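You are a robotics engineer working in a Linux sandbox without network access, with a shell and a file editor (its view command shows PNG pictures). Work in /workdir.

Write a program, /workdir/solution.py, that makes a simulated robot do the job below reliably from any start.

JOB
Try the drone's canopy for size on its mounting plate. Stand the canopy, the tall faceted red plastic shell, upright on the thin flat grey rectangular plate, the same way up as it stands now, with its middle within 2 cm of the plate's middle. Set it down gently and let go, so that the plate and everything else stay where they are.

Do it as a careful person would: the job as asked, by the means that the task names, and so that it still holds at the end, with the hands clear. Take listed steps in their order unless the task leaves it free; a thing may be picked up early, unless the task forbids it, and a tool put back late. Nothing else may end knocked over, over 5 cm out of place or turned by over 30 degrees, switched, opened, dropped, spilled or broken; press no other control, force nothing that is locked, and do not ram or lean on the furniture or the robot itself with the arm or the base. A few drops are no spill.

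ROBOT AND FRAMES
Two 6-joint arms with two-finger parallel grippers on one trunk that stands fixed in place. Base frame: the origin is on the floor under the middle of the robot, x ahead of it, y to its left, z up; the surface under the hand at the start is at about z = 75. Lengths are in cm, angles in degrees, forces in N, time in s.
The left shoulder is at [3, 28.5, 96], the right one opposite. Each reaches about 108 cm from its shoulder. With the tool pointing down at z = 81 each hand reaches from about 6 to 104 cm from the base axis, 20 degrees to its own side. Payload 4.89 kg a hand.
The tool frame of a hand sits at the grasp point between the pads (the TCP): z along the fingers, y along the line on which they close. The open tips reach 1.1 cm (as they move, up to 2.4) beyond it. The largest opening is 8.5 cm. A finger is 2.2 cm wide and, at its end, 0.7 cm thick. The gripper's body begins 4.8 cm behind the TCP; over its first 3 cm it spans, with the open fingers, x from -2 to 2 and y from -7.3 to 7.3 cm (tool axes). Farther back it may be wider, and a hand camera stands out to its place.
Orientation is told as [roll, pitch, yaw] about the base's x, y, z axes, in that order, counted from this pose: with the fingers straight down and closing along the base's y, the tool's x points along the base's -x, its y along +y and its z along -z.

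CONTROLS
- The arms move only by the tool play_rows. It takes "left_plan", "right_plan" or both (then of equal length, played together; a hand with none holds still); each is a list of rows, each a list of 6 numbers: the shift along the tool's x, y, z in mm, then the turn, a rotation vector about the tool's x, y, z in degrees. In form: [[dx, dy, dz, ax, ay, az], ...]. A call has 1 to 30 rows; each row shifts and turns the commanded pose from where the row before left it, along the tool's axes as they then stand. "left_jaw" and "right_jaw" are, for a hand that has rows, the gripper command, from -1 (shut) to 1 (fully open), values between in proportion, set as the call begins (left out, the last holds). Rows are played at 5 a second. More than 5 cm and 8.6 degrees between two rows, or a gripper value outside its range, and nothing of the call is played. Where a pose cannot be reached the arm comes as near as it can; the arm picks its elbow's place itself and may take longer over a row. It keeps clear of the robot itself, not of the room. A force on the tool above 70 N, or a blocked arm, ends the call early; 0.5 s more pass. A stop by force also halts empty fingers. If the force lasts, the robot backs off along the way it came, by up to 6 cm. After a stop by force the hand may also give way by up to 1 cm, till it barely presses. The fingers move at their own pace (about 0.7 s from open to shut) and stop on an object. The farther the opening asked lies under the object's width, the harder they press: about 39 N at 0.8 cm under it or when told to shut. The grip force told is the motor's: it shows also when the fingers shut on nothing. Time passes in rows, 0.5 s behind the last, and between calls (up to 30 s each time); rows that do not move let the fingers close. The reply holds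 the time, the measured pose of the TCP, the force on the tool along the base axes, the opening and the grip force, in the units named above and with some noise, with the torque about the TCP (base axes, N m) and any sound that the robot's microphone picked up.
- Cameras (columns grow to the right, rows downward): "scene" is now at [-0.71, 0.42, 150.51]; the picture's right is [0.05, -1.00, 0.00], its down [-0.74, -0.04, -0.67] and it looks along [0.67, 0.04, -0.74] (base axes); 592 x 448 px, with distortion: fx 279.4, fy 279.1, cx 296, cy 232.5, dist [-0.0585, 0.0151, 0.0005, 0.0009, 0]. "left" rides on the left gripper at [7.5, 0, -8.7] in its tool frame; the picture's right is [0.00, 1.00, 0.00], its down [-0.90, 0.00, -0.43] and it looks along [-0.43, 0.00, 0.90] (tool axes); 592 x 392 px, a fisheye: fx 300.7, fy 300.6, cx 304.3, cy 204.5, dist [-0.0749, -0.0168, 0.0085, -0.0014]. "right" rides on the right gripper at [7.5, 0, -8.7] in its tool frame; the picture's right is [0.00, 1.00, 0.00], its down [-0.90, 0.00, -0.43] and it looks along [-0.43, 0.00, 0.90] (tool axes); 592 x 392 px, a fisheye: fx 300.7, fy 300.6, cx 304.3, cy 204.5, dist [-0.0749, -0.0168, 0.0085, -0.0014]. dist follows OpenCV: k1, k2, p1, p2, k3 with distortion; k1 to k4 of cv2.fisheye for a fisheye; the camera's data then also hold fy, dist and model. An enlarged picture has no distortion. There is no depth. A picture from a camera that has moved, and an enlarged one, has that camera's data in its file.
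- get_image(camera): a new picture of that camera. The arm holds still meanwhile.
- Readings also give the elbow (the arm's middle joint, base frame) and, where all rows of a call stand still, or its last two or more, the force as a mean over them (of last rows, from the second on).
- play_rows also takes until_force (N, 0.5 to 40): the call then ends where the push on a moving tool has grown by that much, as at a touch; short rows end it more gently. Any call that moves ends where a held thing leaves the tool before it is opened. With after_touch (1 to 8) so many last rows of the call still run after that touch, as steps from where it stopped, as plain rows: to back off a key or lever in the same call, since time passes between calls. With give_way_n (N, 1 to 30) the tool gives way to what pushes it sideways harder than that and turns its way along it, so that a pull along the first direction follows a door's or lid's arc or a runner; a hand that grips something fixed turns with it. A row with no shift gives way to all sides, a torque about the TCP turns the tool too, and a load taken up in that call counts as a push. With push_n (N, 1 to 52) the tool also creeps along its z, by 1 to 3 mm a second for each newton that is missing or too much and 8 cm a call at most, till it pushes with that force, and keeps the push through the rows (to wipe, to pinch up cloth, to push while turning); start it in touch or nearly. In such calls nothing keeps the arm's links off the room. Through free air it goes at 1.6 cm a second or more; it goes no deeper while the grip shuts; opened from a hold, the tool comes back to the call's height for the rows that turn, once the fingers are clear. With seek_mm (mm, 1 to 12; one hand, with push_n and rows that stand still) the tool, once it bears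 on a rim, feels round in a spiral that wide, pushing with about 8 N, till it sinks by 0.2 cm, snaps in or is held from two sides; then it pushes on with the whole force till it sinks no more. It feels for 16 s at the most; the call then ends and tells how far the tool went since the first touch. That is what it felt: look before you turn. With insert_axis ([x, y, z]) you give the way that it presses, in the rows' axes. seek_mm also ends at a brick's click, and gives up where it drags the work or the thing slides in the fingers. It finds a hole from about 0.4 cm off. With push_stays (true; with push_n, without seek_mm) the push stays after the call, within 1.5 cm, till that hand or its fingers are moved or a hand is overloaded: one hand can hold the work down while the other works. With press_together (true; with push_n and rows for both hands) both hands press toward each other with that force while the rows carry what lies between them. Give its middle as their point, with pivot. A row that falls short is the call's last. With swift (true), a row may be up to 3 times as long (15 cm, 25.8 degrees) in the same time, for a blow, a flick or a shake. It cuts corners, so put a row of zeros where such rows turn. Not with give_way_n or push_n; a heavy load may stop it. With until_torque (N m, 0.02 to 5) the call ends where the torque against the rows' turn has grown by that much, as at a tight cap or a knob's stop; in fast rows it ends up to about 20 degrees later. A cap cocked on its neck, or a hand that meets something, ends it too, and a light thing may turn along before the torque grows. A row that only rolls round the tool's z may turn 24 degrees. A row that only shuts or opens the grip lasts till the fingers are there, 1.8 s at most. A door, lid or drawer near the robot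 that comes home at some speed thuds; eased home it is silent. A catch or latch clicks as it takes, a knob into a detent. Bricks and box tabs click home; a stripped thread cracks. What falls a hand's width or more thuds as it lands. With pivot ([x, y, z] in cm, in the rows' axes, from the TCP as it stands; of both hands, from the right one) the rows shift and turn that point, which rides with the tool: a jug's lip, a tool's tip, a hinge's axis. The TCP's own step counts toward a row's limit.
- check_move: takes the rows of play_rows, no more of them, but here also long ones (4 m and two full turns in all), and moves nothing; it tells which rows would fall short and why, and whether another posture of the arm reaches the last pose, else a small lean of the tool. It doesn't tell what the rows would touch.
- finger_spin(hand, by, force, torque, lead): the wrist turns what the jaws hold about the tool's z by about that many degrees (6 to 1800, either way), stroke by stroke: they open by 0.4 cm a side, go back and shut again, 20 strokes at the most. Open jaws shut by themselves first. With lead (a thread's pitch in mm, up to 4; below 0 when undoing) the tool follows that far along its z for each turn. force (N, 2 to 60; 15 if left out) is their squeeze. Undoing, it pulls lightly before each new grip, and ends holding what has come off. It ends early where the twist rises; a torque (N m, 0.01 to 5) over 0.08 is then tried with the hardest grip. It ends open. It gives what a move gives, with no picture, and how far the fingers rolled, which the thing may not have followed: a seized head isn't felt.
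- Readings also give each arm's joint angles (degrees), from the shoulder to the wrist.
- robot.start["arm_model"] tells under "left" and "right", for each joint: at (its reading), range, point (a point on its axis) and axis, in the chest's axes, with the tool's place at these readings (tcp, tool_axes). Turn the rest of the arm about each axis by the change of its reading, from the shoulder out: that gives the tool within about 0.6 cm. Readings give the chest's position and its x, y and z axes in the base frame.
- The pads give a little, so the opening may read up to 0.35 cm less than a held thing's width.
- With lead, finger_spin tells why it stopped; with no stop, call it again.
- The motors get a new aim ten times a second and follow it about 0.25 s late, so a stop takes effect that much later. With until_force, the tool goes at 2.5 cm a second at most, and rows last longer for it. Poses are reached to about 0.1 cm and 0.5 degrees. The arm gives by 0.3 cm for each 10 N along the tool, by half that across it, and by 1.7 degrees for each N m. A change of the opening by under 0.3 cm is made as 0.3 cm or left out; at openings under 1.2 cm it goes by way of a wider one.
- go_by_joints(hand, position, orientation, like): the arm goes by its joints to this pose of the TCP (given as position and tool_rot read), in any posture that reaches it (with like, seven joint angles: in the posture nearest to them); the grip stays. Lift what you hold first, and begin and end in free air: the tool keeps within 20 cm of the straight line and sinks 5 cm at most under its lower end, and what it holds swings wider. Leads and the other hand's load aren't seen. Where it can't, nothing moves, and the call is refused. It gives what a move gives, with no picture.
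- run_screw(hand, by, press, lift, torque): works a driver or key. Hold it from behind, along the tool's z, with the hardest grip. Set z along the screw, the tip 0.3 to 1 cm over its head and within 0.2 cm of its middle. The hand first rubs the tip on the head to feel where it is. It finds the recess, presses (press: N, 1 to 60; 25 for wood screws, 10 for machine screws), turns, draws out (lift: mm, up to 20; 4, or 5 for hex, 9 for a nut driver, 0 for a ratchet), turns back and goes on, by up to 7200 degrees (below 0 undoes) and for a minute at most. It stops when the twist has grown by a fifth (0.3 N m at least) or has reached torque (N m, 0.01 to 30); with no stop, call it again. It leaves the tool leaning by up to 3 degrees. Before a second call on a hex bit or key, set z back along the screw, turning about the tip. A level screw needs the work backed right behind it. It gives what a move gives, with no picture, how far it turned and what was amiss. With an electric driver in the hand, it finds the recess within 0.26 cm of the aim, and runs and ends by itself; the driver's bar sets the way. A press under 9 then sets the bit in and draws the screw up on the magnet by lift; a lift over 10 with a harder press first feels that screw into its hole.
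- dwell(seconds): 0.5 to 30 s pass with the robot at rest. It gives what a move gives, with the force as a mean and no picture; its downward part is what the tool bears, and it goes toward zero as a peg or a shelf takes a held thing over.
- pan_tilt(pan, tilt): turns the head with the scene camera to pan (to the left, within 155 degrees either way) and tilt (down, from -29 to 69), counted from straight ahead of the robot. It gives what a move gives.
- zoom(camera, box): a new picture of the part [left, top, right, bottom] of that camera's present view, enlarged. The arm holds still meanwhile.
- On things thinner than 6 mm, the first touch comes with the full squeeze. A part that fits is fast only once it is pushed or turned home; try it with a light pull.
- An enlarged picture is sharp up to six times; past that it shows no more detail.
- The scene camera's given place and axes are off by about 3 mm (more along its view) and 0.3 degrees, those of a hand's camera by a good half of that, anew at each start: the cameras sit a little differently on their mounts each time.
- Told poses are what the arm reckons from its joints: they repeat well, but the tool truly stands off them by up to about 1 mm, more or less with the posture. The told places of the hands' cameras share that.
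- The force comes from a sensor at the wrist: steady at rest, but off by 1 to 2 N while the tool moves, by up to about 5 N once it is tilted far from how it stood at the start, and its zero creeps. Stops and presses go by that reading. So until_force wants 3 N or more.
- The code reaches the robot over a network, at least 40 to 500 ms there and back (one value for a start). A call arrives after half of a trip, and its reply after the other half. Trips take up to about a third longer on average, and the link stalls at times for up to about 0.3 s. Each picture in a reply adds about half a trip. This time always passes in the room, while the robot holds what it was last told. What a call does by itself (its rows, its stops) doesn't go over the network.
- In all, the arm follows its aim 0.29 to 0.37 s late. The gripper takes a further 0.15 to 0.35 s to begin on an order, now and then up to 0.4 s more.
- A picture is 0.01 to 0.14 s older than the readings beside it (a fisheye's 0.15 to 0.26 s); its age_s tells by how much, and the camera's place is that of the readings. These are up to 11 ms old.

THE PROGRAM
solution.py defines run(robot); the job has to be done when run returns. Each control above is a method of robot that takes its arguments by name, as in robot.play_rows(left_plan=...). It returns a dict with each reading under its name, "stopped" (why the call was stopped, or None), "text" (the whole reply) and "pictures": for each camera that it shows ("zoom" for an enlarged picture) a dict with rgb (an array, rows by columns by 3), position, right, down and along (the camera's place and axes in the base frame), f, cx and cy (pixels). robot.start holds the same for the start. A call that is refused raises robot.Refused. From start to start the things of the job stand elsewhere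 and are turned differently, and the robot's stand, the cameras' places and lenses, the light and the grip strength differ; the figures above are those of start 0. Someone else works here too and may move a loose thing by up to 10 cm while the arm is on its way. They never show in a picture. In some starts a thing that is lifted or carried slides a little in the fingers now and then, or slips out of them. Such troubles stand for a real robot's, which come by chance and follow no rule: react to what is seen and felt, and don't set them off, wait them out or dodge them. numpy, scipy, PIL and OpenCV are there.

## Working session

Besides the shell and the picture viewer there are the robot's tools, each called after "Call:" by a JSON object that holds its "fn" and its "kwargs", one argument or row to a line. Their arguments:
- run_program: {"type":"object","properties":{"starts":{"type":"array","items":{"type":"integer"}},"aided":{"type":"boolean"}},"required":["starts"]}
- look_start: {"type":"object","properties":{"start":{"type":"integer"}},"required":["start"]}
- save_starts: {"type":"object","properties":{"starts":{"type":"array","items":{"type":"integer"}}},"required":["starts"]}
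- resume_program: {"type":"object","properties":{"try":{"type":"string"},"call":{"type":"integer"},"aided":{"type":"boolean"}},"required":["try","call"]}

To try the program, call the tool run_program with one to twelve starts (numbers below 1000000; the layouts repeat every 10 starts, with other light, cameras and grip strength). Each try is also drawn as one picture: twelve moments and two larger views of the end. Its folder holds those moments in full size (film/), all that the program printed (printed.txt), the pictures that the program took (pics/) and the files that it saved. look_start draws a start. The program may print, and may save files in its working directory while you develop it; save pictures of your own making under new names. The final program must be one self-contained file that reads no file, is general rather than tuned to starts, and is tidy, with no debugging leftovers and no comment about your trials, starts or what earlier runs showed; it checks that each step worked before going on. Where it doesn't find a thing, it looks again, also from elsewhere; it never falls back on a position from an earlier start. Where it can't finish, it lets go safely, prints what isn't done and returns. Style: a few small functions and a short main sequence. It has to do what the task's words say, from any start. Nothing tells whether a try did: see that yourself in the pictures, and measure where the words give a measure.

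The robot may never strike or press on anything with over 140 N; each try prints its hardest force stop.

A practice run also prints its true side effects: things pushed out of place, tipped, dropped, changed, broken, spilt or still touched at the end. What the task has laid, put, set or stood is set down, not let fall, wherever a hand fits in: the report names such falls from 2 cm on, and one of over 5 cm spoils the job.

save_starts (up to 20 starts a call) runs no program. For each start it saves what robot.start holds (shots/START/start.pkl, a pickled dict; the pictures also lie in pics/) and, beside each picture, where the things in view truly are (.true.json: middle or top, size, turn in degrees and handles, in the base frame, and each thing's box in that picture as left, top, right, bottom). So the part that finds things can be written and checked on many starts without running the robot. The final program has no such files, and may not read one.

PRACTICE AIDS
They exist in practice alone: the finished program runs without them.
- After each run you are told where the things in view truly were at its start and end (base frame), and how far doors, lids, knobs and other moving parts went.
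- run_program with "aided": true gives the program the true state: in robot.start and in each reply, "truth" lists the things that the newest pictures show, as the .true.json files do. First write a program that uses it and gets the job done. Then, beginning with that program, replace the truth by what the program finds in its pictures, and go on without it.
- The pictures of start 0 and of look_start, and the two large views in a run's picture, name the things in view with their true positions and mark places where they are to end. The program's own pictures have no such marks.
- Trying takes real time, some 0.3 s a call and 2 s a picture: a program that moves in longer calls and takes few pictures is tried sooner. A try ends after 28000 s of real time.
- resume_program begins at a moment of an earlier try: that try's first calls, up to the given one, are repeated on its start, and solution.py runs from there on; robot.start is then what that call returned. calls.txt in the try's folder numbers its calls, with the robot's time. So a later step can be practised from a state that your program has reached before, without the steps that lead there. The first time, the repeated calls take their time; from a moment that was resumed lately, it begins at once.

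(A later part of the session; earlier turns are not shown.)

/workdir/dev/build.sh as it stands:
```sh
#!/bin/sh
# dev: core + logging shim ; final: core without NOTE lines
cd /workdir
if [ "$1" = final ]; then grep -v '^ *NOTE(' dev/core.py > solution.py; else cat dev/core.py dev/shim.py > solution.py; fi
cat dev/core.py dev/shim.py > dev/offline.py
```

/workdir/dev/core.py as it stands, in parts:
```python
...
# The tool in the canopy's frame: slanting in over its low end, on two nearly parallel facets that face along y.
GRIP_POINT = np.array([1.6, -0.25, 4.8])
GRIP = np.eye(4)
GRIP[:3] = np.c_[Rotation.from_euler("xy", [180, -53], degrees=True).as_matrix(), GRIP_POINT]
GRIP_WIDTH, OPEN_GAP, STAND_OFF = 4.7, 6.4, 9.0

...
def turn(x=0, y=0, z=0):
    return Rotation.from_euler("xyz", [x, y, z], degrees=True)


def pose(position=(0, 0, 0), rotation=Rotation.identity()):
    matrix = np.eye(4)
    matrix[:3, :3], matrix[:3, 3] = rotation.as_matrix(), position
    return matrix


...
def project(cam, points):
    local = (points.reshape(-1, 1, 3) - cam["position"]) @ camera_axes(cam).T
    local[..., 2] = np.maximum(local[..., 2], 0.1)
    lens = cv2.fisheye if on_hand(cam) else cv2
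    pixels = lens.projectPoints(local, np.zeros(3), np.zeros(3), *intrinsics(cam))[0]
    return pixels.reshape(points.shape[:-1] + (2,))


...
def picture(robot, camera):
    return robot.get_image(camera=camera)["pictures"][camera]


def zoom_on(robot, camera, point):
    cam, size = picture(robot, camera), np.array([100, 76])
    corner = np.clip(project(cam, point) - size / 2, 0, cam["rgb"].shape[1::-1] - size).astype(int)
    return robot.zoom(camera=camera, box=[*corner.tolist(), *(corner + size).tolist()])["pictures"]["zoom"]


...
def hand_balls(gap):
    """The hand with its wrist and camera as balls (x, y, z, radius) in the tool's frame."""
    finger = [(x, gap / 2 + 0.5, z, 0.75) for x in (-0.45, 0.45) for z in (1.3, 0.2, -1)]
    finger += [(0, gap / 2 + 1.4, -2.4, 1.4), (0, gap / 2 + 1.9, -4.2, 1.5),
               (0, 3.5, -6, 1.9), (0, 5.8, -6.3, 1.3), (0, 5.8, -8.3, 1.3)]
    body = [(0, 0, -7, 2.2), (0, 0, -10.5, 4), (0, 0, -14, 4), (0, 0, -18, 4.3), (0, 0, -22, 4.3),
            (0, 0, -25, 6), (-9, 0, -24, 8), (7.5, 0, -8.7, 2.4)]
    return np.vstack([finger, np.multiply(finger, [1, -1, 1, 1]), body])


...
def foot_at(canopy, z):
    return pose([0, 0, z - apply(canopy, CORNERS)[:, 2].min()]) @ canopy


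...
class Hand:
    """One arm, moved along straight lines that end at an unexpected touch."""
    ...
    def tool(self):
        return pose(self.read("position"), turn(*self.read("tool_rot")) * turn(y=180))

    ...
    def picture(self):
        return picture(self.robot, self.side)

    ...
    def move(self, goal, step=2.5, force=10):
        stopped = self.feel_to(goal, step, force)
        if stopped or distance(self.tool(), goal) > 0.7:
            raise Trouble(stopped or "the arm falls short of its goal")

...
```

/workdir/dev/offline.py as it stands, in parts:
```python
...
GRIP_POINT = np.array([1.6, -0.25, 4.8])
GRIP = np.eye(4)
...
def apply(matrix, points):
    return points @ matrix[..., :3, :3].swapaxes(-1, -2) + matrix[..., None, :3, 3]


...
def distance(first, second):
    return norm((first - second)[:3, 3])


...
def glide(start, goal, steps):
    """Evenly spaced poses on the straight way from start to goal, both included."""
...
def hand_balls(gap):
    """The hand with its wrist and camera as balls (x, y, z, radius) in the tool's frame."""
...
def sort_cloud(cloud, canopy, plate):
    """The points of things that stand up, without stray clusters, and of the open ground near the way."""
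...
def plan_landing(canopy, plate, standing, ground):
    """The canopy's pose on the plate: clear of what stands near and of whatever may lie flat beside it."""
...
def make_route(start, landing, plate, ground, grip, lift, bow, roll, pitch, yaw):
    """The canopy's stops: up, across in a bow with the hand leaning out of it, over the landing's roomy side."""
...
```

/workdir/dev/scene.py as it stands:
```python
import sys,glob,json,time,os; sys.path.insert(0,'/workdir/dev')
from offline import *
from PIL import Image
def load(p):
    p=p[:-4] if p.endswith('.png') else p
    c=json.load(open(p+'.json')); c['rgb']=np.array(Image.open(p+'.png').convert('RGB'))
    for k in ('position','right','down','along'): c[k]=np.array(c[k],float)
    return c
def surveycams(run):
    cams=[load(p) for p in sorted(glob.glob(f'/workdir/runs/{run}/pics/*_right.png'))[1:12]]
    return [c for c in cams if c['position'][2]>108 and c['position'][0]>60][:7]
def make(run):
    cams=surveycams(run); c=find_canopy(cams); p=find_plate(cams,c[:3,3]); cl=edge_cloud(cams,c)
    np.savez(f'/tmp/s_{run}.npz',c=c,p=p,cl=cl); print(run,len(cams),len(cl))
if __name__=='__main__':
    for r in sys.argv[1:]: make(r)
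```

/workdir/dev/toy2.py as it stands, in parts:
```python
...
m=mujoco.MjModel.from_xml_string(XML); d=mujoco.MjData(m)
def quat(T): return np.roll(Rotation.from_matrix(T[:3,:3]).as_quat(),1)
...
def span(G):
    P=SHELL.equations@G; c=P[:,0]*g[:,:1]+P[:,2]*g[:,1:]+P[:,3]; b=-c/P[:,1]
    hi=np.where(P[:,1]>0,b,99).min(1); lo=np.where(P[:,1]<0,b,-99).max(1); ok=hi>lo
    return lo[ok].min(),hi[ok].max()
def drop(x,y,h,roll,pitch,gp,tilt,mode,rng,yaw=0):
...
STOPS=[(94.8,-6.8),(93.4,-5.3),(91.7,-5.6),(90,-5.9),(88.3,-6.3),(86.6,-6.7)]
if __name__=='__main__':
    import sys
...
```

```bash
cd /workdir/dev; cat > toy4.py <<'EOF'
from toy2 import *
import toy2,sys
rng=np.random.default_rng(0)
ST=[(94.8,-6.6),(93.5,-5.1),(92.7,-5.3),(91.9,-5.5),(90.3,-5.9),(88.7,-6.4),(87.1,-6.9)]
def clear_h(x,y,roll,pitch,yaw):
    d.mocap_pos[:]=5
    for h in np.arange(75,78,.1):
        C=foot_at(pose([x,y,0],turn(roll,pitch,45+96-x+yaw)),h+.01); d.qpos[:3]=C[:3,3]/100; d.qpos[3:]=quat(C); mujoco.mj_forward(m,d)
        if not any(m.geom_type[g]!=5 and m.geom_type[g2]!=5 for g,g2 in d.contact.geom): return h
    return 78
mode=sys.argv[1]; print(mode)
for gp in ((1.6,4.8),(2.56,4.08)):
  for roll,pitch in ((10,4),(10,0),(5,4),(0,4),(0,10)):
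    print(gp,roll,pitch,end=' ')
    for name in ('fixed',.7,.3):
        hs=[76.9 if name=='fixed' else clear_h(x,y,roll,pitch,0)+name for x,y in ST]
        r=[sum(drop(x,y,h,roll,pitch,gp,53,mode,rng,0) for _ in range(9)) for (x,y),h in zip(ST,hs)]
        print(name,''.join(map(str,r)),sum(r),end=' | ')
    print(np.round(np.array(hs)-75.3,1))
EOF
python toy4.py open > /tmp/a.txt & python toy4.py loose > /tmp/b.txt; wait; cat /tmp/a.txt /tmp/b.txt
```

```text
open
(1.6, 4.8) 10 4 fixed 7886920 40 | 0.7 6896900 38 | 0.3 5995820 38 | [0.2 0.5 0.7 0.8 1.  1.2 1.4]
(1.6, 4.8) 10 0 fixed 8786900 38 | 0.7 5786900 35 | 0.3 6984900 36 | [0.4 0.7 0.8 0.9 1.1 1.2 1.3]
(1.6, 4.8) 5 4 fixed 7973800 34 | 0.7 6785900 35 | 0.3 8782930 37 | [0.7 0.9 1.  1.  1.2 1.3 1.4]
(1.6, 4.8) 0 4 fixed 1254700 19 | 0.7 0330500 11 | 0.3 2140610 14 | [1.1 1.2 1.3 1.3 1.4 1.6 1.4]
(1.6, 4.8) 0 10 fixed 3830610 21 | 0.7 3511700 17 | 0.3 1220500 10 | [0.6 0.7 0.8 1.  1.2 1.5 1.4]
(2.56, 4.08) 10 4 fixed 5777910 36 | 0.7 2576800 28 | 0.3 0488910 30 | [0.2 0.5 0.7 0.8 1.  1.2 1.4]
(2.56, 4.08) 10 0 fixed 7797900 39 | 0.7 7987800 39 | 0.3 2977910 35 | [0.4 0.7 0.8 0.9 1.1 1.2 1.3]
(2.56, 4.08) 5 4 fixed 7590900 30 | 0.7 9755800 34 | 0.3 5833900 28 | [0.7 0.9 1.  1.  1.2 1.3 1.4]
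(2.56, 4.08) 0 4 fixed 1471600 19 | 0.7 1552500 18 | 0.3 5320700 17 | [1.1 1.2 1.3 1.3 1.4 1.6 1.4]
(2.56, 4.08) 0 10 fixed 3530600 17 | 0.7 4561600 22 | 0.3 4760400 21 | [0.6 0.7 0.8 1.  1.2 1.5 1.4]
loose
(1.6, 4.8) 10 4 fixed 8985920 41 | 0.7 5894900 35 | 0.3 0986920 34 | [0.2 0.5 0.7 0.8 1.  1.2 1.4]
(1.6, 4.8) 10 0 fixed 8987900 41 | 0.7 7987900 40 | 0.3 6994900 37 | [0.4 0.7 0.8 0.9 1.1 1.2 1.3]
(1.6, 4.8) 5 4 fixed 8972800 34 | 0.7 6783900 33 | 0.3 6972920 35 | [0.7 0.9 1.  1.  1.2 1.3 1.4]
(1.6, 4.8) 0 4 fixed 5332400 17 | 0.7 2750200 16 | 0.3 5450600 20 | [1.1 1.2 1.3 1.3 1.4 1.6 1.4]
(1.6, 4.8) 0 10 fixed 2500500 12 | 0.7 4531400 17 | 0.3 1320400 10 | [0.6 0.7 0.8 1.  1.2 1.5 1.4]
(2.56, 4.08) 10 4 fixed 3857910 33 | 0.7 0686800 28 | 0.3 0374800 22 | [0.2 0.5 0.7 0.8 1.  1.2 1.4]
(2.56, 4.08) 10 0 fixed 6995900 38 | 0.7 1875800 29 | 0.3 0775800 27 | [0.4 0.7 0.8 0.9 1.1 1.2 1.3]
(2.56, 4.08) 5 4 fixed 8981900 35 | 0.7 6932900 29 | 0.3 1743800 23 | [0.7 0.9 1.  1.  1.2 1.3 1.4]
(2.56, 4.08) 0 4 fixed 1540600 16 | 0.7 2641700 20 | 0.3 5230400 14 | [1.1 1.2 1.3 1.3 1.4 1.6 1.4]
(2.56, 4.08) 0 10 fixed 5511800 20 | 0.7 4521400 16 | 0.3 3240100 10 | [0.6 0.7 0.8 1.  1.2 1.5 1.4]
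```

```bash
cd /workdir; python - <<'EOF'
import glob,re
for f in sorted(glob.glob('runs/01[4578]_*/log.txt')+glob.glob('runs/020_*/log.txt')):
    L=[re.sub(r' +',' ',l.rstrip()).replace('(right hand): ','').replace('stopped in row','STOP')[:105] for l in open(f) if 'steel screw' not in l]
    held=False; last=None; shown=0
    for i,l in enumerate(L):
        m=re.search(r'gap ([\d.]+) ([\d.]+)',l)
        if m:
            g,F=map(float,m.groups())
            if last and last[1]>5 and 3.5<last[0]<5 and g<5.3 and (abs(g-last[0])>.2 or F<5) and not shown:
                print('==',f[5:-8]); print('\n'.join(x for x in L[i-1:i+5] if 'truth' not in x or 'canopy' in x)); shown=1
            last=(g,F)
EOF
```

```text
== 014_start8
track 0.82 [86.31 -5.78 76.94] [ 0.3 1.4 54.9] 0.18
 54 t 105.70 [88.38, -3.59, 81.82] F [-1.3, -0.4, 1.2] gap 4.28 19.30
 truth 54 red printed canopy [86.4, -5.5, 80.4] -85.00 5
 55 t 107.10 [88.35, -3.59, 81.73] F [-0.9, -0.2, 1.9] gap 4.28 19.60 STOP 4 the force on the tool change
== 015_start104
route 41.70 (1, -3.0, 10, 0) [(0.52, 1.02)] off [-1.1 -0.2] 55.11
 34 t 97.10 [102.62, -2.29, 82.4] F [-3.7, -1.0, 1.6] gap 4.55 0.10
PRINT Looking again: the canopy has slipped out.
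 35 t 99.90 [102.6, -2.27, 82.43] F [-2.9, -1.4, 2.0] gap 6.76 0.00
 36 t 104.40 [97.79, -7.12, 88.32] F [-3.8, -0.8, 1.4] gap 6.76 0.00
find_canopy 0.92 1 1.06 [101.53 -2.73 75. ] [ 0. 0. 46.2]
== 015_start105
track 0.98 [96.38 -3.32 76.83] [-0. -0.9 44.9] 0.11
 34 t 90.40 [95.28, 1.03, 81.96] F [1.2, -0.9, -1.0] gap 4.16 34.00
track 0.93 [93.04 0.53 75.57] [ 6.6 1.2 45.9] 1.99
route 44.64 (1, -3.5, 0, -5) [(0.55, 0.95)] off [-1.13 -0.3 ] 54.73
 36 t 96.70 [98.0, -2.42, 83.29] F [0.6, -1.2, -1.3] gap 4.12 32.40
track 0.91 [96.36 -3.29 76.73] [-1.2 0.6 44.2] 0.23
== 017_start115
route 44.66 (1, 4.0, 10, 4, 12) [(0.53, 0.95)] off [-1.05 -0.25] 54.82
 34 t 101.80 [97.45, -2.42, 82.29] F [0.3, -0.1, -2.1] gap 4.60 0.70
 35 t 104.00 [97.45, -2.42, 82.3] F [0.5, 0.2, -1.5] gap 3.84 27.50
track 0.99 [96.25 -2.95 75.5 ] [-1. -0.4 41.4] 2.04
route 41.49 (1, 4.0, 3, 4, 12) [(0.53, 1.2)] off [-1.05 -0.25] 54.82
 37 t 109.50 [97.32, -3.08, 83.88] F [1.2, 0.2, -1.1] gap 3.84 28.20
== 017_start116
track 0.95 [96.28 -8.33 76.51] [ 0.4 -0.2 45.1] 0.07
 34 t 92.40 [95.03, -4.33, 81.62] F [-2.7, 1.2, -0.7] gap 4.08 15.20
track 0.61 [93.51 -4.65 77.07] [ 6. 0.7 46.4] 0.70
route 44.06 (1, 3.5, 10, 4, 0) [(0.5, 1.18)] off [-0.97 -0.19] 55.14
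 36 t 97.90 [96.09, -5.87, 81.72] F [-1.8, 0.8, 2.1] gap 4.08 36.60 STOP 7 the force on the tool changed 
track 0.89 [94.93 -6. 76.21] [ 0.2 4.8 43.2] 1.68
== 017_start117
route 41.21 (1, 3.5, 10, 4, 0) [(0.59, 0.92)] off [-1.11 -0.16] 55.07
 32 t 90.00 [102.64, -2.22, 82.13] F [0.0, -0.8, -0.2] gap 3.99 23.10
track 1.00 [101.5 -2.97 75.84] [-1. -0.6 45. ] 1.64
route 38.51 (1, 4.0, 6, 4, 12) [(0.59, 1.09)] off [-1.11 -0.16] 55.07
 34 t 94.60 [102.6, -2.57, 83.54] F [-0.4, -0.5, -0.2] gap 3.99 22.80
track 0.99 [101.38 -3.29 77.16] [-0.2 0.3 45.3] 0.14
== 018_start116
track 0.87 [96.31 -8.36 76.7 ] [ 0.2 -0.1 44.8] 0.05
 34 t 88.60 [94.89, -4.27, 81.78] F [-2.3, 1.3, 0.4] gap 4.13 37.40
 truth 34 red printed canopy [93.4, -4.6, 80.3] -90.00 12
 35 t 90.70 [94.89, -4.27, 81.78] F [-2.2, 1.5, 0.6] gap 4.13 37.50
track 0.94 [92.73 -4.9 75.72] [ 3.7 10.1 44.2] 2.33
route 42.54 (1, 4.0, 0, 4, 12) [(0.45, 0.91)] off [-1.13 -0.3 ] 54.72
== 018_start120
track 0.87 [92.01 -6.05 77.37] [ 5.4 6.6 48.6] 0.15
 40 t 110.00 [92.55, -4.85, 82.45] F [1.9, 2.9, -1.2] gap 3.91 26.20
 truth 40 red printed canopy [91.1, -5.7, 80.3] -83.00 9
 41 t 112.20 [92.55, -4.84, 82.45] F [1.8, 3.0, -1.1] gap 3.91 26.40
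track 0.94 [90.79 -5.87 75.62] [ 2.6 7.9 52.7] 2.28
route 37.86 (1, 3.5, 0, 4, 12) [(0.47, 0.93)] off [-0.99 -0.33] 54.65
== 020_start130
track 0.92 [96.05 -8.14 77.1 ] [-0.5 -0.4 46.4] 0.09
 34 t 93.90 [95.09, -4.13, 82.71] F [0.8, -2.8, 2.8] gap 0.00 30.20 STOP 11 the held thing left the tool;
 35 t 96.00 [95.09, -4.11, 82.7] F [0.8, -2.3, 2.8] gap 0.00 30.00
PRINT Looking again: the fingers do not hold the canopy.
 36 t 99.40 [95.08, -4.1, 82.71] F [0.0, -1.5, -1.0] gap 6.36 0.20
 37 t 103.90 [90.96, -9.65, 88.12] F [-0.1, -1.0, -0.7] gap 6.36 0.00
== 020_start133
track 0.86 [96.46 -8.17 77.13] [ 0.1 -0.9 45.8] 0.08
 34 t 93.80 [95.36, -4.12, 82.12] F [-0.4, 0.5, 3.1] gap 2.09 2.50 STOP 11 the held thing left the tool; 
 35 t 95.90 [95.36, -4.14, 82.12] F [-0.5, 0.8, 3.2] gap 0.00 30.10
PRINT Looking again: the fingers do not hold the canopy.
 36 t 98.80 [95.36, -4.14, 82.12] F [-0.8, 1.0, 3.2] gap 6.36 0.10
 37 t 103.30 [91.38, -9.66, 88.01] F [-0.5, 1.0, 3.3] gap 6.36 0.10
```

```bash
cd /workdir/dev; cat > toy5.py <<'EOF'
from toy2 import *
import toy2,sys
from offline import glide, distance
toy2.g=np.mgrid[-1.1:1.11:.1,-1.6:2.17:.1].reshape(2,-1).T
rng=np.random.default_rng(0)
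ST=[(96.2,-8.35,0),(93.5,-5.0,1),(91.9,-5.4,1),(90.3,-5.9,1),(88.7,-6.4,1),(87.1,-6.9,1),(86.1,-10.5,0)]
def clear(C):
    d.mocap_pos[:]=5
    for h in np.arange(75,78,.05):
        F=foot_at(C,h+.01); d.qpos[:3]=F[:3,3]/100; d.qpos[3:]=quat(F); mujoco.mj_forward(m,d)
        if not any(m.geom_type[g]!=5 and m.geom_type[g2]!=5 for g,g2 in d.contact.geom): return h
    return 78
def route(roll,pitch,lift):
    P=[pose([x,y,0],turn(roll*k,pitch*k,45+(96.2-x))) for x,y,k in ST]
    return [foot_at(C,76.9 if lift=='fixed' else clear(C)+lift) for C in P]
def slip(R,leg,deep,tilt=53,T=.8):
    mujoco.mj_resetData(m,d)
    L=distance(R[leg],R[leg+1]); n=int(L/2/.02); way=glide(R[leg],R[leg+1],n); i0=rng.integers(n*1.3)
    err=pose(rng.normal(size=3)*[.25,.2,.1],turn(*rng.normal(size=3)*[1,1,2]))
    way=np.array([w@err for w in way]); C=way[min(i0,n)]
    d.qpos[:3]=C[:3,3]/100; d.qpos[3:]=quat(C)
    G=pose(np.array([1.6+.8*deep,0,4.8-.6*deep])+rng.normal(size=3)*[.15,0,.15],turn(180,-tilt)); lo,hi=span(G)
    m.geom_friction[1:3,0]=1.0
    for i in range(int(T/.002)):
        if i%10==0:
            Tl=way[min(i0+i//10,n)]@G
            for k,yy in ((0,hi+.02+.3),(1,lo-.02-.3)):
                F=Tl@pose([0,yy,.31]); d.mocap_pos[k]=F[:3,3]/100; d.mocap_quat[k]=quat(F)
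        mujoco.mj_step(m,d)
    return np.degrees(np.arccos(Rotation.from_quat(np.roll(d.qpos[3:],-1)).as_matrix()[2,2]))
if __name__=='__main__':
  for deep in map(float,sys.argv[1:]):
    for roll,pitch in ((10,4),(10,0),(4,4)):
        print(deep,roll,pitch,end=' ')
        for lift in ('fixed',.8,.4):
            R=route(roll,pitch,lift); a=np.array([[slip(R,leg,deep) for _ in range(16)] for leg in range(5)])
            print(lift,(a>33).sum(1),(a>20).sum(),end=' | ',flush=True)
        print()
EOF
python toy5.py 0 1.2 > /tmp/a.txt & python toy5.py 0.7 1.8 > /tmp/b.txt; wait; cat /tmp/a.txt /tmp/b.txt | sort
```

```text
0.0 10 0 fixed [10 11 14  3  0] 39 | 0.8 [ 9 13 15  5  0] 45 | 0.4 [ 8 12 15  5  0] 43 | 
0.0 10 4 fixed [13 12 15  7  0] 50 | 0.8 [ 7 10 14  3  0] 35 | 0.4 [ 4 10 16  8  0] 43 | 
0.0 4 4 fixed [ 7  7 15  3  0] 34 | 0.8 [10  5 12  2  0] 35 | 0.4 [ 5  5 12  2  0] 36 | 
0.7 10 0 fixed [ 6  9 14  1  0] 36 | 0.8 [10  9 10  4  0] 38 | 0.4 [6 8 9 3 0] 33 | 
0.7 10 4 fixed [11  8 11  6  0] 45 | 0.8 [5 8 8 3 0] 32 | 0.4 [ 2  4 15  5  0] 35 | 
0.7 4 4 fixed [ 5  5 15  1  0] 31 | 0.8 [ 8  7 11  2  0] 32 | 0.4 [ 4  4 11  0  0] 27 | 
1.2 10 0 fixed [ 6  5 10  2  0] 29 | 0.8 [ 8 11 10  2  0] 34 | 0.4 [ 2  5 10  2  0] 25 | 
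1.2 10 4 fixed [ 6  7 12  1  0] 30 | 0.8 [4 5 7 2 0] 29 | 0.4 [2 0 5 4 0] 25 | 
1.2 4 4 fixed [6 3 9 0 0] 27 | 0.8 [5 3 8 1 0] 27 | 0.4 [2 2 7 1 0] 26 | 
1.8 10 0 fixed [ 5  2 10  1  0] 26 | 0.8 [6 5 7 1 0] 25 | 0.4 [2 3 8 3 0] 24 | 
1.8 10 4 fixed [ 1  3 11  0  0] 21 | 0.8 [4 1 4 0 0] 18 | 0.4 [1 1 6 1 0] 19 | 
1.8 4 4 fixed [3 2 7 0 0] 26 | 0.8 [4 1 9 1 0] 23 | 0.4 [1 3 6 0 0] 22 | 
```

```bash
cd /workdir/dev; cat > t62.py <<'EOF'
import offline as O
from offline import *
import glob,sys,time
np.set_printoptions(linewidth=220,suppress=True,legacy='1.25',precision=1)
deep,tl,gap=map(float,sys.argv[1:4])
gp=np.array([1.6,-.25,4.8])+deep*np.array([.8,0,-.6])
O.GRIP_POINT[:]=gp; O.GRIP[:3]=np.c_[Rotation.from_euler("xy", [180, -tl], degrees=True).as_matrix(), gp]; O.OPEN_GAP=gap
O.NOTE=lambda *a,**k:None
P=[]
for f,sh in (('017_start116',(0,0)),('012_start13',(0,0)),('013_start8',(0,5)),('011_start12',(0,5))):
    d=np.load(f'/tmp/s_{f}.npz'); c=d['c']; p=d['p']; sh=np.array([*sh,0])
    standing, ground = sort_cloud(d['cl'], c, p)
    l, obs = plan_landing(c, p, standing, ground), cKDTree(standing)
    R=make_route(c,l,p,ground,GRIP,.4,3.5,10,4,0); b=hand_balls(4.7); print(f)
    for st in R[:6]:
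        cen=apply(st@GRIP,b[:,:3]); dist,idx=obs.query(cen); g=dist-b[:,3]; j=g.argmin()
        print('  ',st[:3,3]-sh,f'b{j} {g[j]:.2f}',cen[j]-sh,obs.data[idx[j]]-sh,'tool',apply(inv(st@GRIP),obs.data[idx[j]])[0]-b[j,:3]) if st is R[1] or st is R[3] else 0
    P.append(standing-sh)
P=np.vstack(P); P=P[(P[:,2]>84)&(P[:,1]>-12)&(P[:,1]<4)&(P[:,0]>80)&(P[:,0]<102)]
ims=[]
for ax,(o1,o2),key,rng_ in (((0,2),(80,100),1,(-6,0)),((0,1),(80,4),2,(87,97)),((1,2),(-12,100),0,(84,100))):
    im=np.full((330,440 if ax[0]==0 else 330,3),255,np.uint8)
    for q in P:
        col=cv2.applyColorMap(np.uint8([[np.clip((q[key]-rng_[0])/(rng_[1]-rng_[0])*255,0,255)]]),cv2.COLORMAP_JET)[0,0]
        cv2.circle(im,(int((q[ax[0]]-o1)*20),int((o2-q[ax[1]])*20)),1,col.tolist(),-1)
    for st in R:
        q=apply(st@GRIP,b[-1,:3])[0]-sh; cv2.circle(im,(int((q[ax[0]]-o1)*20),int((o2-q[ax[1]])*20)),48,(0,0,0),1)
    ims.append(im)
cv2.imwrite('/tmp/m.png',np.hstack(ims))
EOF
python t62.py 1.2 55 5.8
```

```text
017_start116
   [93.1 -5.  76.3] b29 -0.01 [95.8 -6.4 91.2] [94.4 -4.7 90.2] tool [-0.9 -2.   1. ]
   [89.8 -5.7 76.8] b29 0.25 [92.5 -6.9 91.7] [93.  -4.8 90.2] tool [-0.1 -0.8  2.5]
012_start13
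   [92.9 -5.2 76.7] b29 0.35 [95.5 -6.6 91.6] [94.8 -4.2 90.5] tool [-0.3 -2.   1.9]
   [89.5 -6.  77.2] b29 0.47 [92.2 -7.3 92.1] [92.5 -4.9 90.5] tool [-0.2 -1.   2.7]
013_start8
   [93.7 -4.9 76.5] b29 -0.12 [96.4 -6.3 91.4] [96.2 -4.  91. ] tool [ 0.4 -1.5  1.6]
   [90.6 -5.3 77. ] b29 -0.05 [93.3 -6.5 92. ] [93.4 -4.9 90.2] tool [-0.6 -0.6  2.2]
011_start12
   [92.9 -5.  76.6] b29 0.16 [95.6 -6.3 91.6] [95.7 -3.8 91. ] tool [ 0.6 -1.5  2. ]
   [89.6 -5.9 77.2] b29 0.12 [92.4 -6.8 92.1] [92.6 -4.9 90.5] tool [-0.3 -0.6  2.4]
```

View /tmp/m.png

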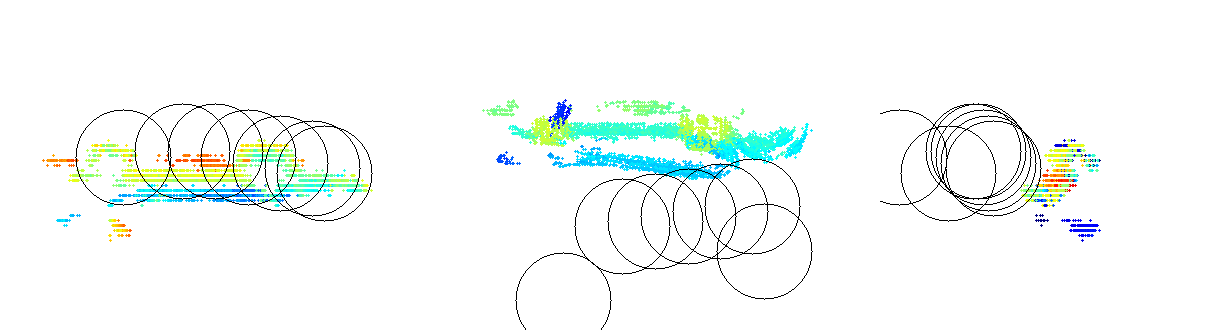

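```bash
cd /workdir/dev; cat > probe2.py <<'EOF'

def run(robot):
    left, right = Hand(robot, "left"), Hand(robot, "right")
    right.move(pose([55, -25, 106], turn(y=180)))
    left.move(pose([50, 15, 112], turn(y=180)))
    left.move(pose([50, -4, 110], turn(x=-90) * turn(y=180)), step=2.5, force=20)
    cam = right.picture()
    print(right.tool().tolist())
    for c in ("left", "scene"):
        zoom_on(robot, c, cam["position"] + [2, 0, 0])
    right.move(pose([47, -25, 108], turn(z=-90) * turn(y=180)))
    cam = right.picture()
    print(right.tool().tolist())
    zoom_on(robot, "left", cam["position"])
EOF
cat core.py probe2.py | grep -v '^ *NOTE(' > ../solution.py
```

```text
(no output)
```

Call:
{"fn": "run_program", "kwargs": {
  "starts": [0]
}}

```text
start 0: the program ran to its end; ended at 31 s after 12 calls; force stops 0; side effects: none; picture: runs/021_start0/film.png
truly, at the start (base frame, cm): red printed canopy middle [96.2, -8.4, 79.7], turned -90.0 degrees; grey mounting plate middle [87.9, -10.2, 75.6], turned -142.0 degrees; motor bell middle [63.6, 32.1, 92.5], turned to 0.0 degrees (shut 0.0, open 360.0); iron cord middle [60.0, -36.3, 75.4]; motor bell middle [63.6, -2.0, 92.5], turned to 0.0 degrees (shut 0.0, open 360.0); soldering station power button middle [75.7, -51.2, 81.4], slid to -0.0 (shut 0.0, open 0.2); spare radio receiver middle [62.0, 0.6, 76.3], turned -63.0 degrees; temperature dial middle [74.9, -50.4, 77.6], turned to -60.0 degrees (shut -60.0, open 60.0); red battery lead middle [71.7, 16.4, 78.5]; black battery lead middle [71.5, 16.7, 78.3]; soldering station middle [81.6, -48.0, 79.4], turned -90.0 degrees; long-nose pliers middle [64.5, 29.4, 75.9], turned -85.0 degrees; flight battery's amber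 socket middle [71.2, 21.0, 76.6], turned -28.0 degrees; quadcopter's amber plug middle [71.8, 22.2, 76.7], turned -28.0 degrees; pliers handle middle [66.2, 31.0, 75.9], turned to -0.0 degrees (shut 0.0, open 35.0); black power lead middle [72.7, 24.8, 78.1]
truly, at the end (base frame, cm): red printed canopy middle [96.2, -8.4, 79.7], turned -90.0 degrees; grey mounting plate middle [87.9, -10.2, 75.6], turned -142.0 degrees; red propeller nut middle [63.6, -2.0, 94.7], turned -90.0 degrees; motor bell middle [63.6, -2.0, 92.5], turned to 0.0 degrees (shut 0.0, open 360.0); five-wire signal lead middle [60.7, -5.6, 75.7], turned -90.0 degrees; iron cord middle [60.0, -36.3, 75.4]; spare radio receiver middle [62.0, 0.6, 76.3], turned -63.0 degrees; four-wire signal lead middle [65.7, -11.9, 75.8], turned -90.0 degrees; tiny black screw middle [69.7, -0.7, 75.7], turned -77.0 degrees; tied jumper wire bundle middle [69.7, -15.5, 75.8], turned -90.0 degrees; grey parts dish middle [41.5, -52.0, 76.0], turned -90.0 degrees; quadcopter middle [80.0, 16.4, 83.9], turned -90.0 degrees; yellow screwdriver middle [78.4, -3.3, 76.2], turned 9.0 degrees; red battery lead middle [71.7, 16.4, 78.5]; screwdriver bit middle [76.2, -8.1, 75.7], turned 85.0 degrees; black battery lead middle [71.5, 16.7, 78.3]
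truly, parts that move: motor bell turns from 0 (shut) to 360 (open) degrees: 0 at the start, 0 to 0 on the way, 0 at the end; motor bell turns from 0 (shut) to 360 (open) degrees: 0 at the start, 0 to 0 on the way, 0 at the end; soldering station power button slides from 0 (shut) to 2 (open) mm: -0 at the start, -0 to -0 on the way, -0 at the end; temperature dial turns from -60 (shut) to 60 (open) degrees: -60 at the start, -60 to -60 on the way, -60 at the end; pliers handle turns from 0 (shut) to 35 (open) degrees: -0 at the start, -0 to -0 on the way, -0 at the end; motor bell turns from 0 (shut) to 360 (open) degrees: 0 at the start, 0 to 0 on the way, 0 at the end
[[-1.0, 0.0, 1.2246467991473532e-16, 54.99], [0.0, 1.0, 0.0, -25.03], [-1.2246467991473532e-16, 0.0, -1.0, 105.96], [0.0, 0.0, 0.0, 1.0]]
[[0.003490630148980606, 0.9999924058465679, 0.0017331331040163068, 47.02], [0.9999878153526975, -0.0034845538028448974, -0.0034967171653789543, -24.92], [-0.003490651415223855, 0.0017453177327606357, -0.9999923845803574, 108.04], [0.0, 0.0, 0.0, 1.0]]
```

```bash
cd /workdir/dev; ./build.sh; ls ../runs/021_start0/pics | grep png; cat > t63.py <<'EOF'
from scene import *
T=[np.array(eval(l)) for l in open('/workdir/runs/021_start0/printed.txt') if l.startswith('[[')]
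z=[load(p) for p in sorted(glob.glob('/workdir/runs/021_start0/pics/*zoom*.png'))]
ims=[]
for cam,t in zip(z,(T[0],T[0],T[1])):
    im=cam['rgb'].copy(); c=apply(t,np.array([7.5,0,-8.7]))[0]; px=project(cam,c); r=2.4*cam['f']/norm(c-cam['position'])
    cv2.circle(im,tuple(np.int32(px)),int(r),(255,0,255),1)
    for ax,col in zip(np.eye(3),((255,0,0),(0,255,0),(0,0,255))):
        cv2.line(im,tuple(np.int32(px)),tuple(np.int32(project(cam,c+t[:3,:3]@ax))),col,1)
    ims.append(cv2.resize(im,(450,342)))
Image.fromarray(np.hstack(ims)).save('/tmp/m.png')
EOF
python t63.py
```

```text
000_left.png
000_right.png
000_scene.png
007_right.png
008_left.png
009_zoom.png
010_scene.png
011_zoom.png
013_right.png
014_left.png
015_zoom.png
```

View /tmp/m.png

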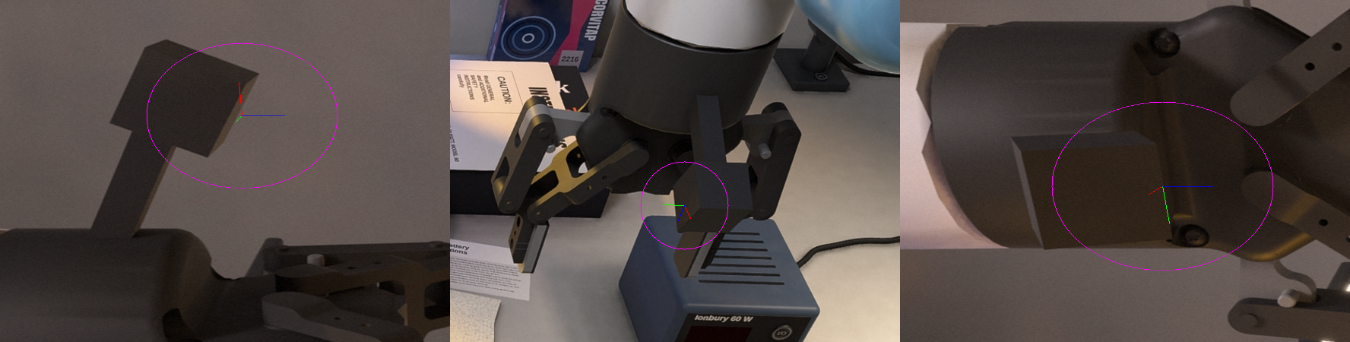

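```bash
cd /workdir/dev; sed -i 's/(7.5, 0, -8.7, 2.4)\]/(8, 0, -10, 2.1)]/' core.py; ./build.sh; rm /tmp/o_*; for a in "1.2 53 5.8" "1.8 53 5.8"; do python t61.py $a 4 > "/tmp/o_$a.txt" 2>&1 & done; wait; tail -n 9 /tmp/o_*.txt
```

```text
==> /tmp/o_1.2 53 5.8.txt <==
007_1 grip (0, 0, 0) 0.08 1.38 | 24.30 (0.4, 4.0, 6, 0, 0) [(0.62, 0.91)] [0.4  1.4  1.5  1.62 1.73 1.83 1.77] 4
007_5 grip (0, 0, 0) 0.02 0.72 | 21.67 (0.4, 4.0, 6, 4, 0) [(0.55, 0.9)] [0.4  1.21 1.4  1.6  1.8  1.69 1.64] 3
010_0 grip (0, 0, 0) 0.13 0.48 | 50.75 (0.4, 3.5, 10, 4, 0) [(0.21, 1.11)] [0.4  0.88 1.14 1.42 1.7  1.49 1.52] 3
011_12 grip (0, 0, 0) -0.08 1.25 | 23.52 (0.4, 4.0, 10, 4, 0) [(0.56, 0.88)] [0.77 0.87 1.13 1.4  1.65 1.4  1.58] 4
012_13 grip (0, 0, 0) 0.07 0.56 | 21.88 (0.4, 3.5, 6, 4, 0) [(0.56, 1.14)] [0.67 1.16 1.36 1.56 1.77 1.87 1.69] 3
013_8 grip (0, 0, 0) 0.13 1.32 | 25.89 (0.4, 3.5, 10, 4, 0) [(0.52, 0.99)] [0.4  0.94 1.19 1.46 1.73 1.84 1.68] 4

==> /tmp/o_1.8 53 5.8.txt <==
007_1 grip (0, 0, 0) -0.09 1.34 | 28.97 (0.4, 3.5, 10, 0, 0) [(0.54, 1.09)] [0.4  1.14 1.31 1.5  1.73 1.64 1.77] 4
007_5 grip (0, 0, 0) -0.22 0.73 | 24.72 (0.4, 3.5, 10, 4, 0) [(0.54, 1.13)] [0.4  0.97 1.23 1.5  1.79 1.7  1.64] 3
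010_0 grip (0, 0, 0) -0.01 0.46 | 52.40 (0.4, 3.5, 10, 0, 0) [(0.23, 1.07)] [0.4  1.06 1.22 1.4  1.6  1.49 1.52] 3
011_12 grip (0, 0, 0) -0.29 1.21 | 28.54 (0.4, 4.0, 10, 0, 0) [(0.59, 0.8)] [0.77 1.05 1.21 1.4  1.58 1.42 1.58] 4
012_13 grip (0, 0, 0) 0.04 0.52 | 23.34 (0.4, 3.5, 10, 4, 0) [(0.57, 1.15)] [0.67 0.93 1.19 1.47 1.75 1.81 1.69] 4
013_8 grip (0, 0, 0) -0.09 1.28 | 29.36 (0.4, 3.5, 10, 0, 0) [(0.52, 1.13)] [0.4  1.12 1.32 1.51 1.71 1.8  1.68] 4
```

```bash
cd /workdir/dev; sed -i 's/^GRIP_POINT = np.array(\[1.6, -0.25, 4.8\])/GRIP_POINT = np.array([2.8, -0.25, 3.9])/; s/^GRIP_WIDTH, OPEN_GAP, STAND_OFF = 4.7, 6.4, 9.0/GRIP_WIDTH, OPEN_GAP, STAND_OFF = 4.7, 5.9, 10.0/' core.py; grep -n "^GRIP" core.py; ./build.sh
```

```text
31:GRIP_POINT = np.array([2.8, -0.25, 3.9])
32:GRIP = np.eye(4)
33:GRIP[:3] = np.c_[Rotation.from_euler("xy", [180, -53], degrees=True).as_matrix(), GRIP_POINT]
34:GRIP_WIDTH, OPEN_GAP, STAND_OFF = 4.7, 5.9, 10.0
```

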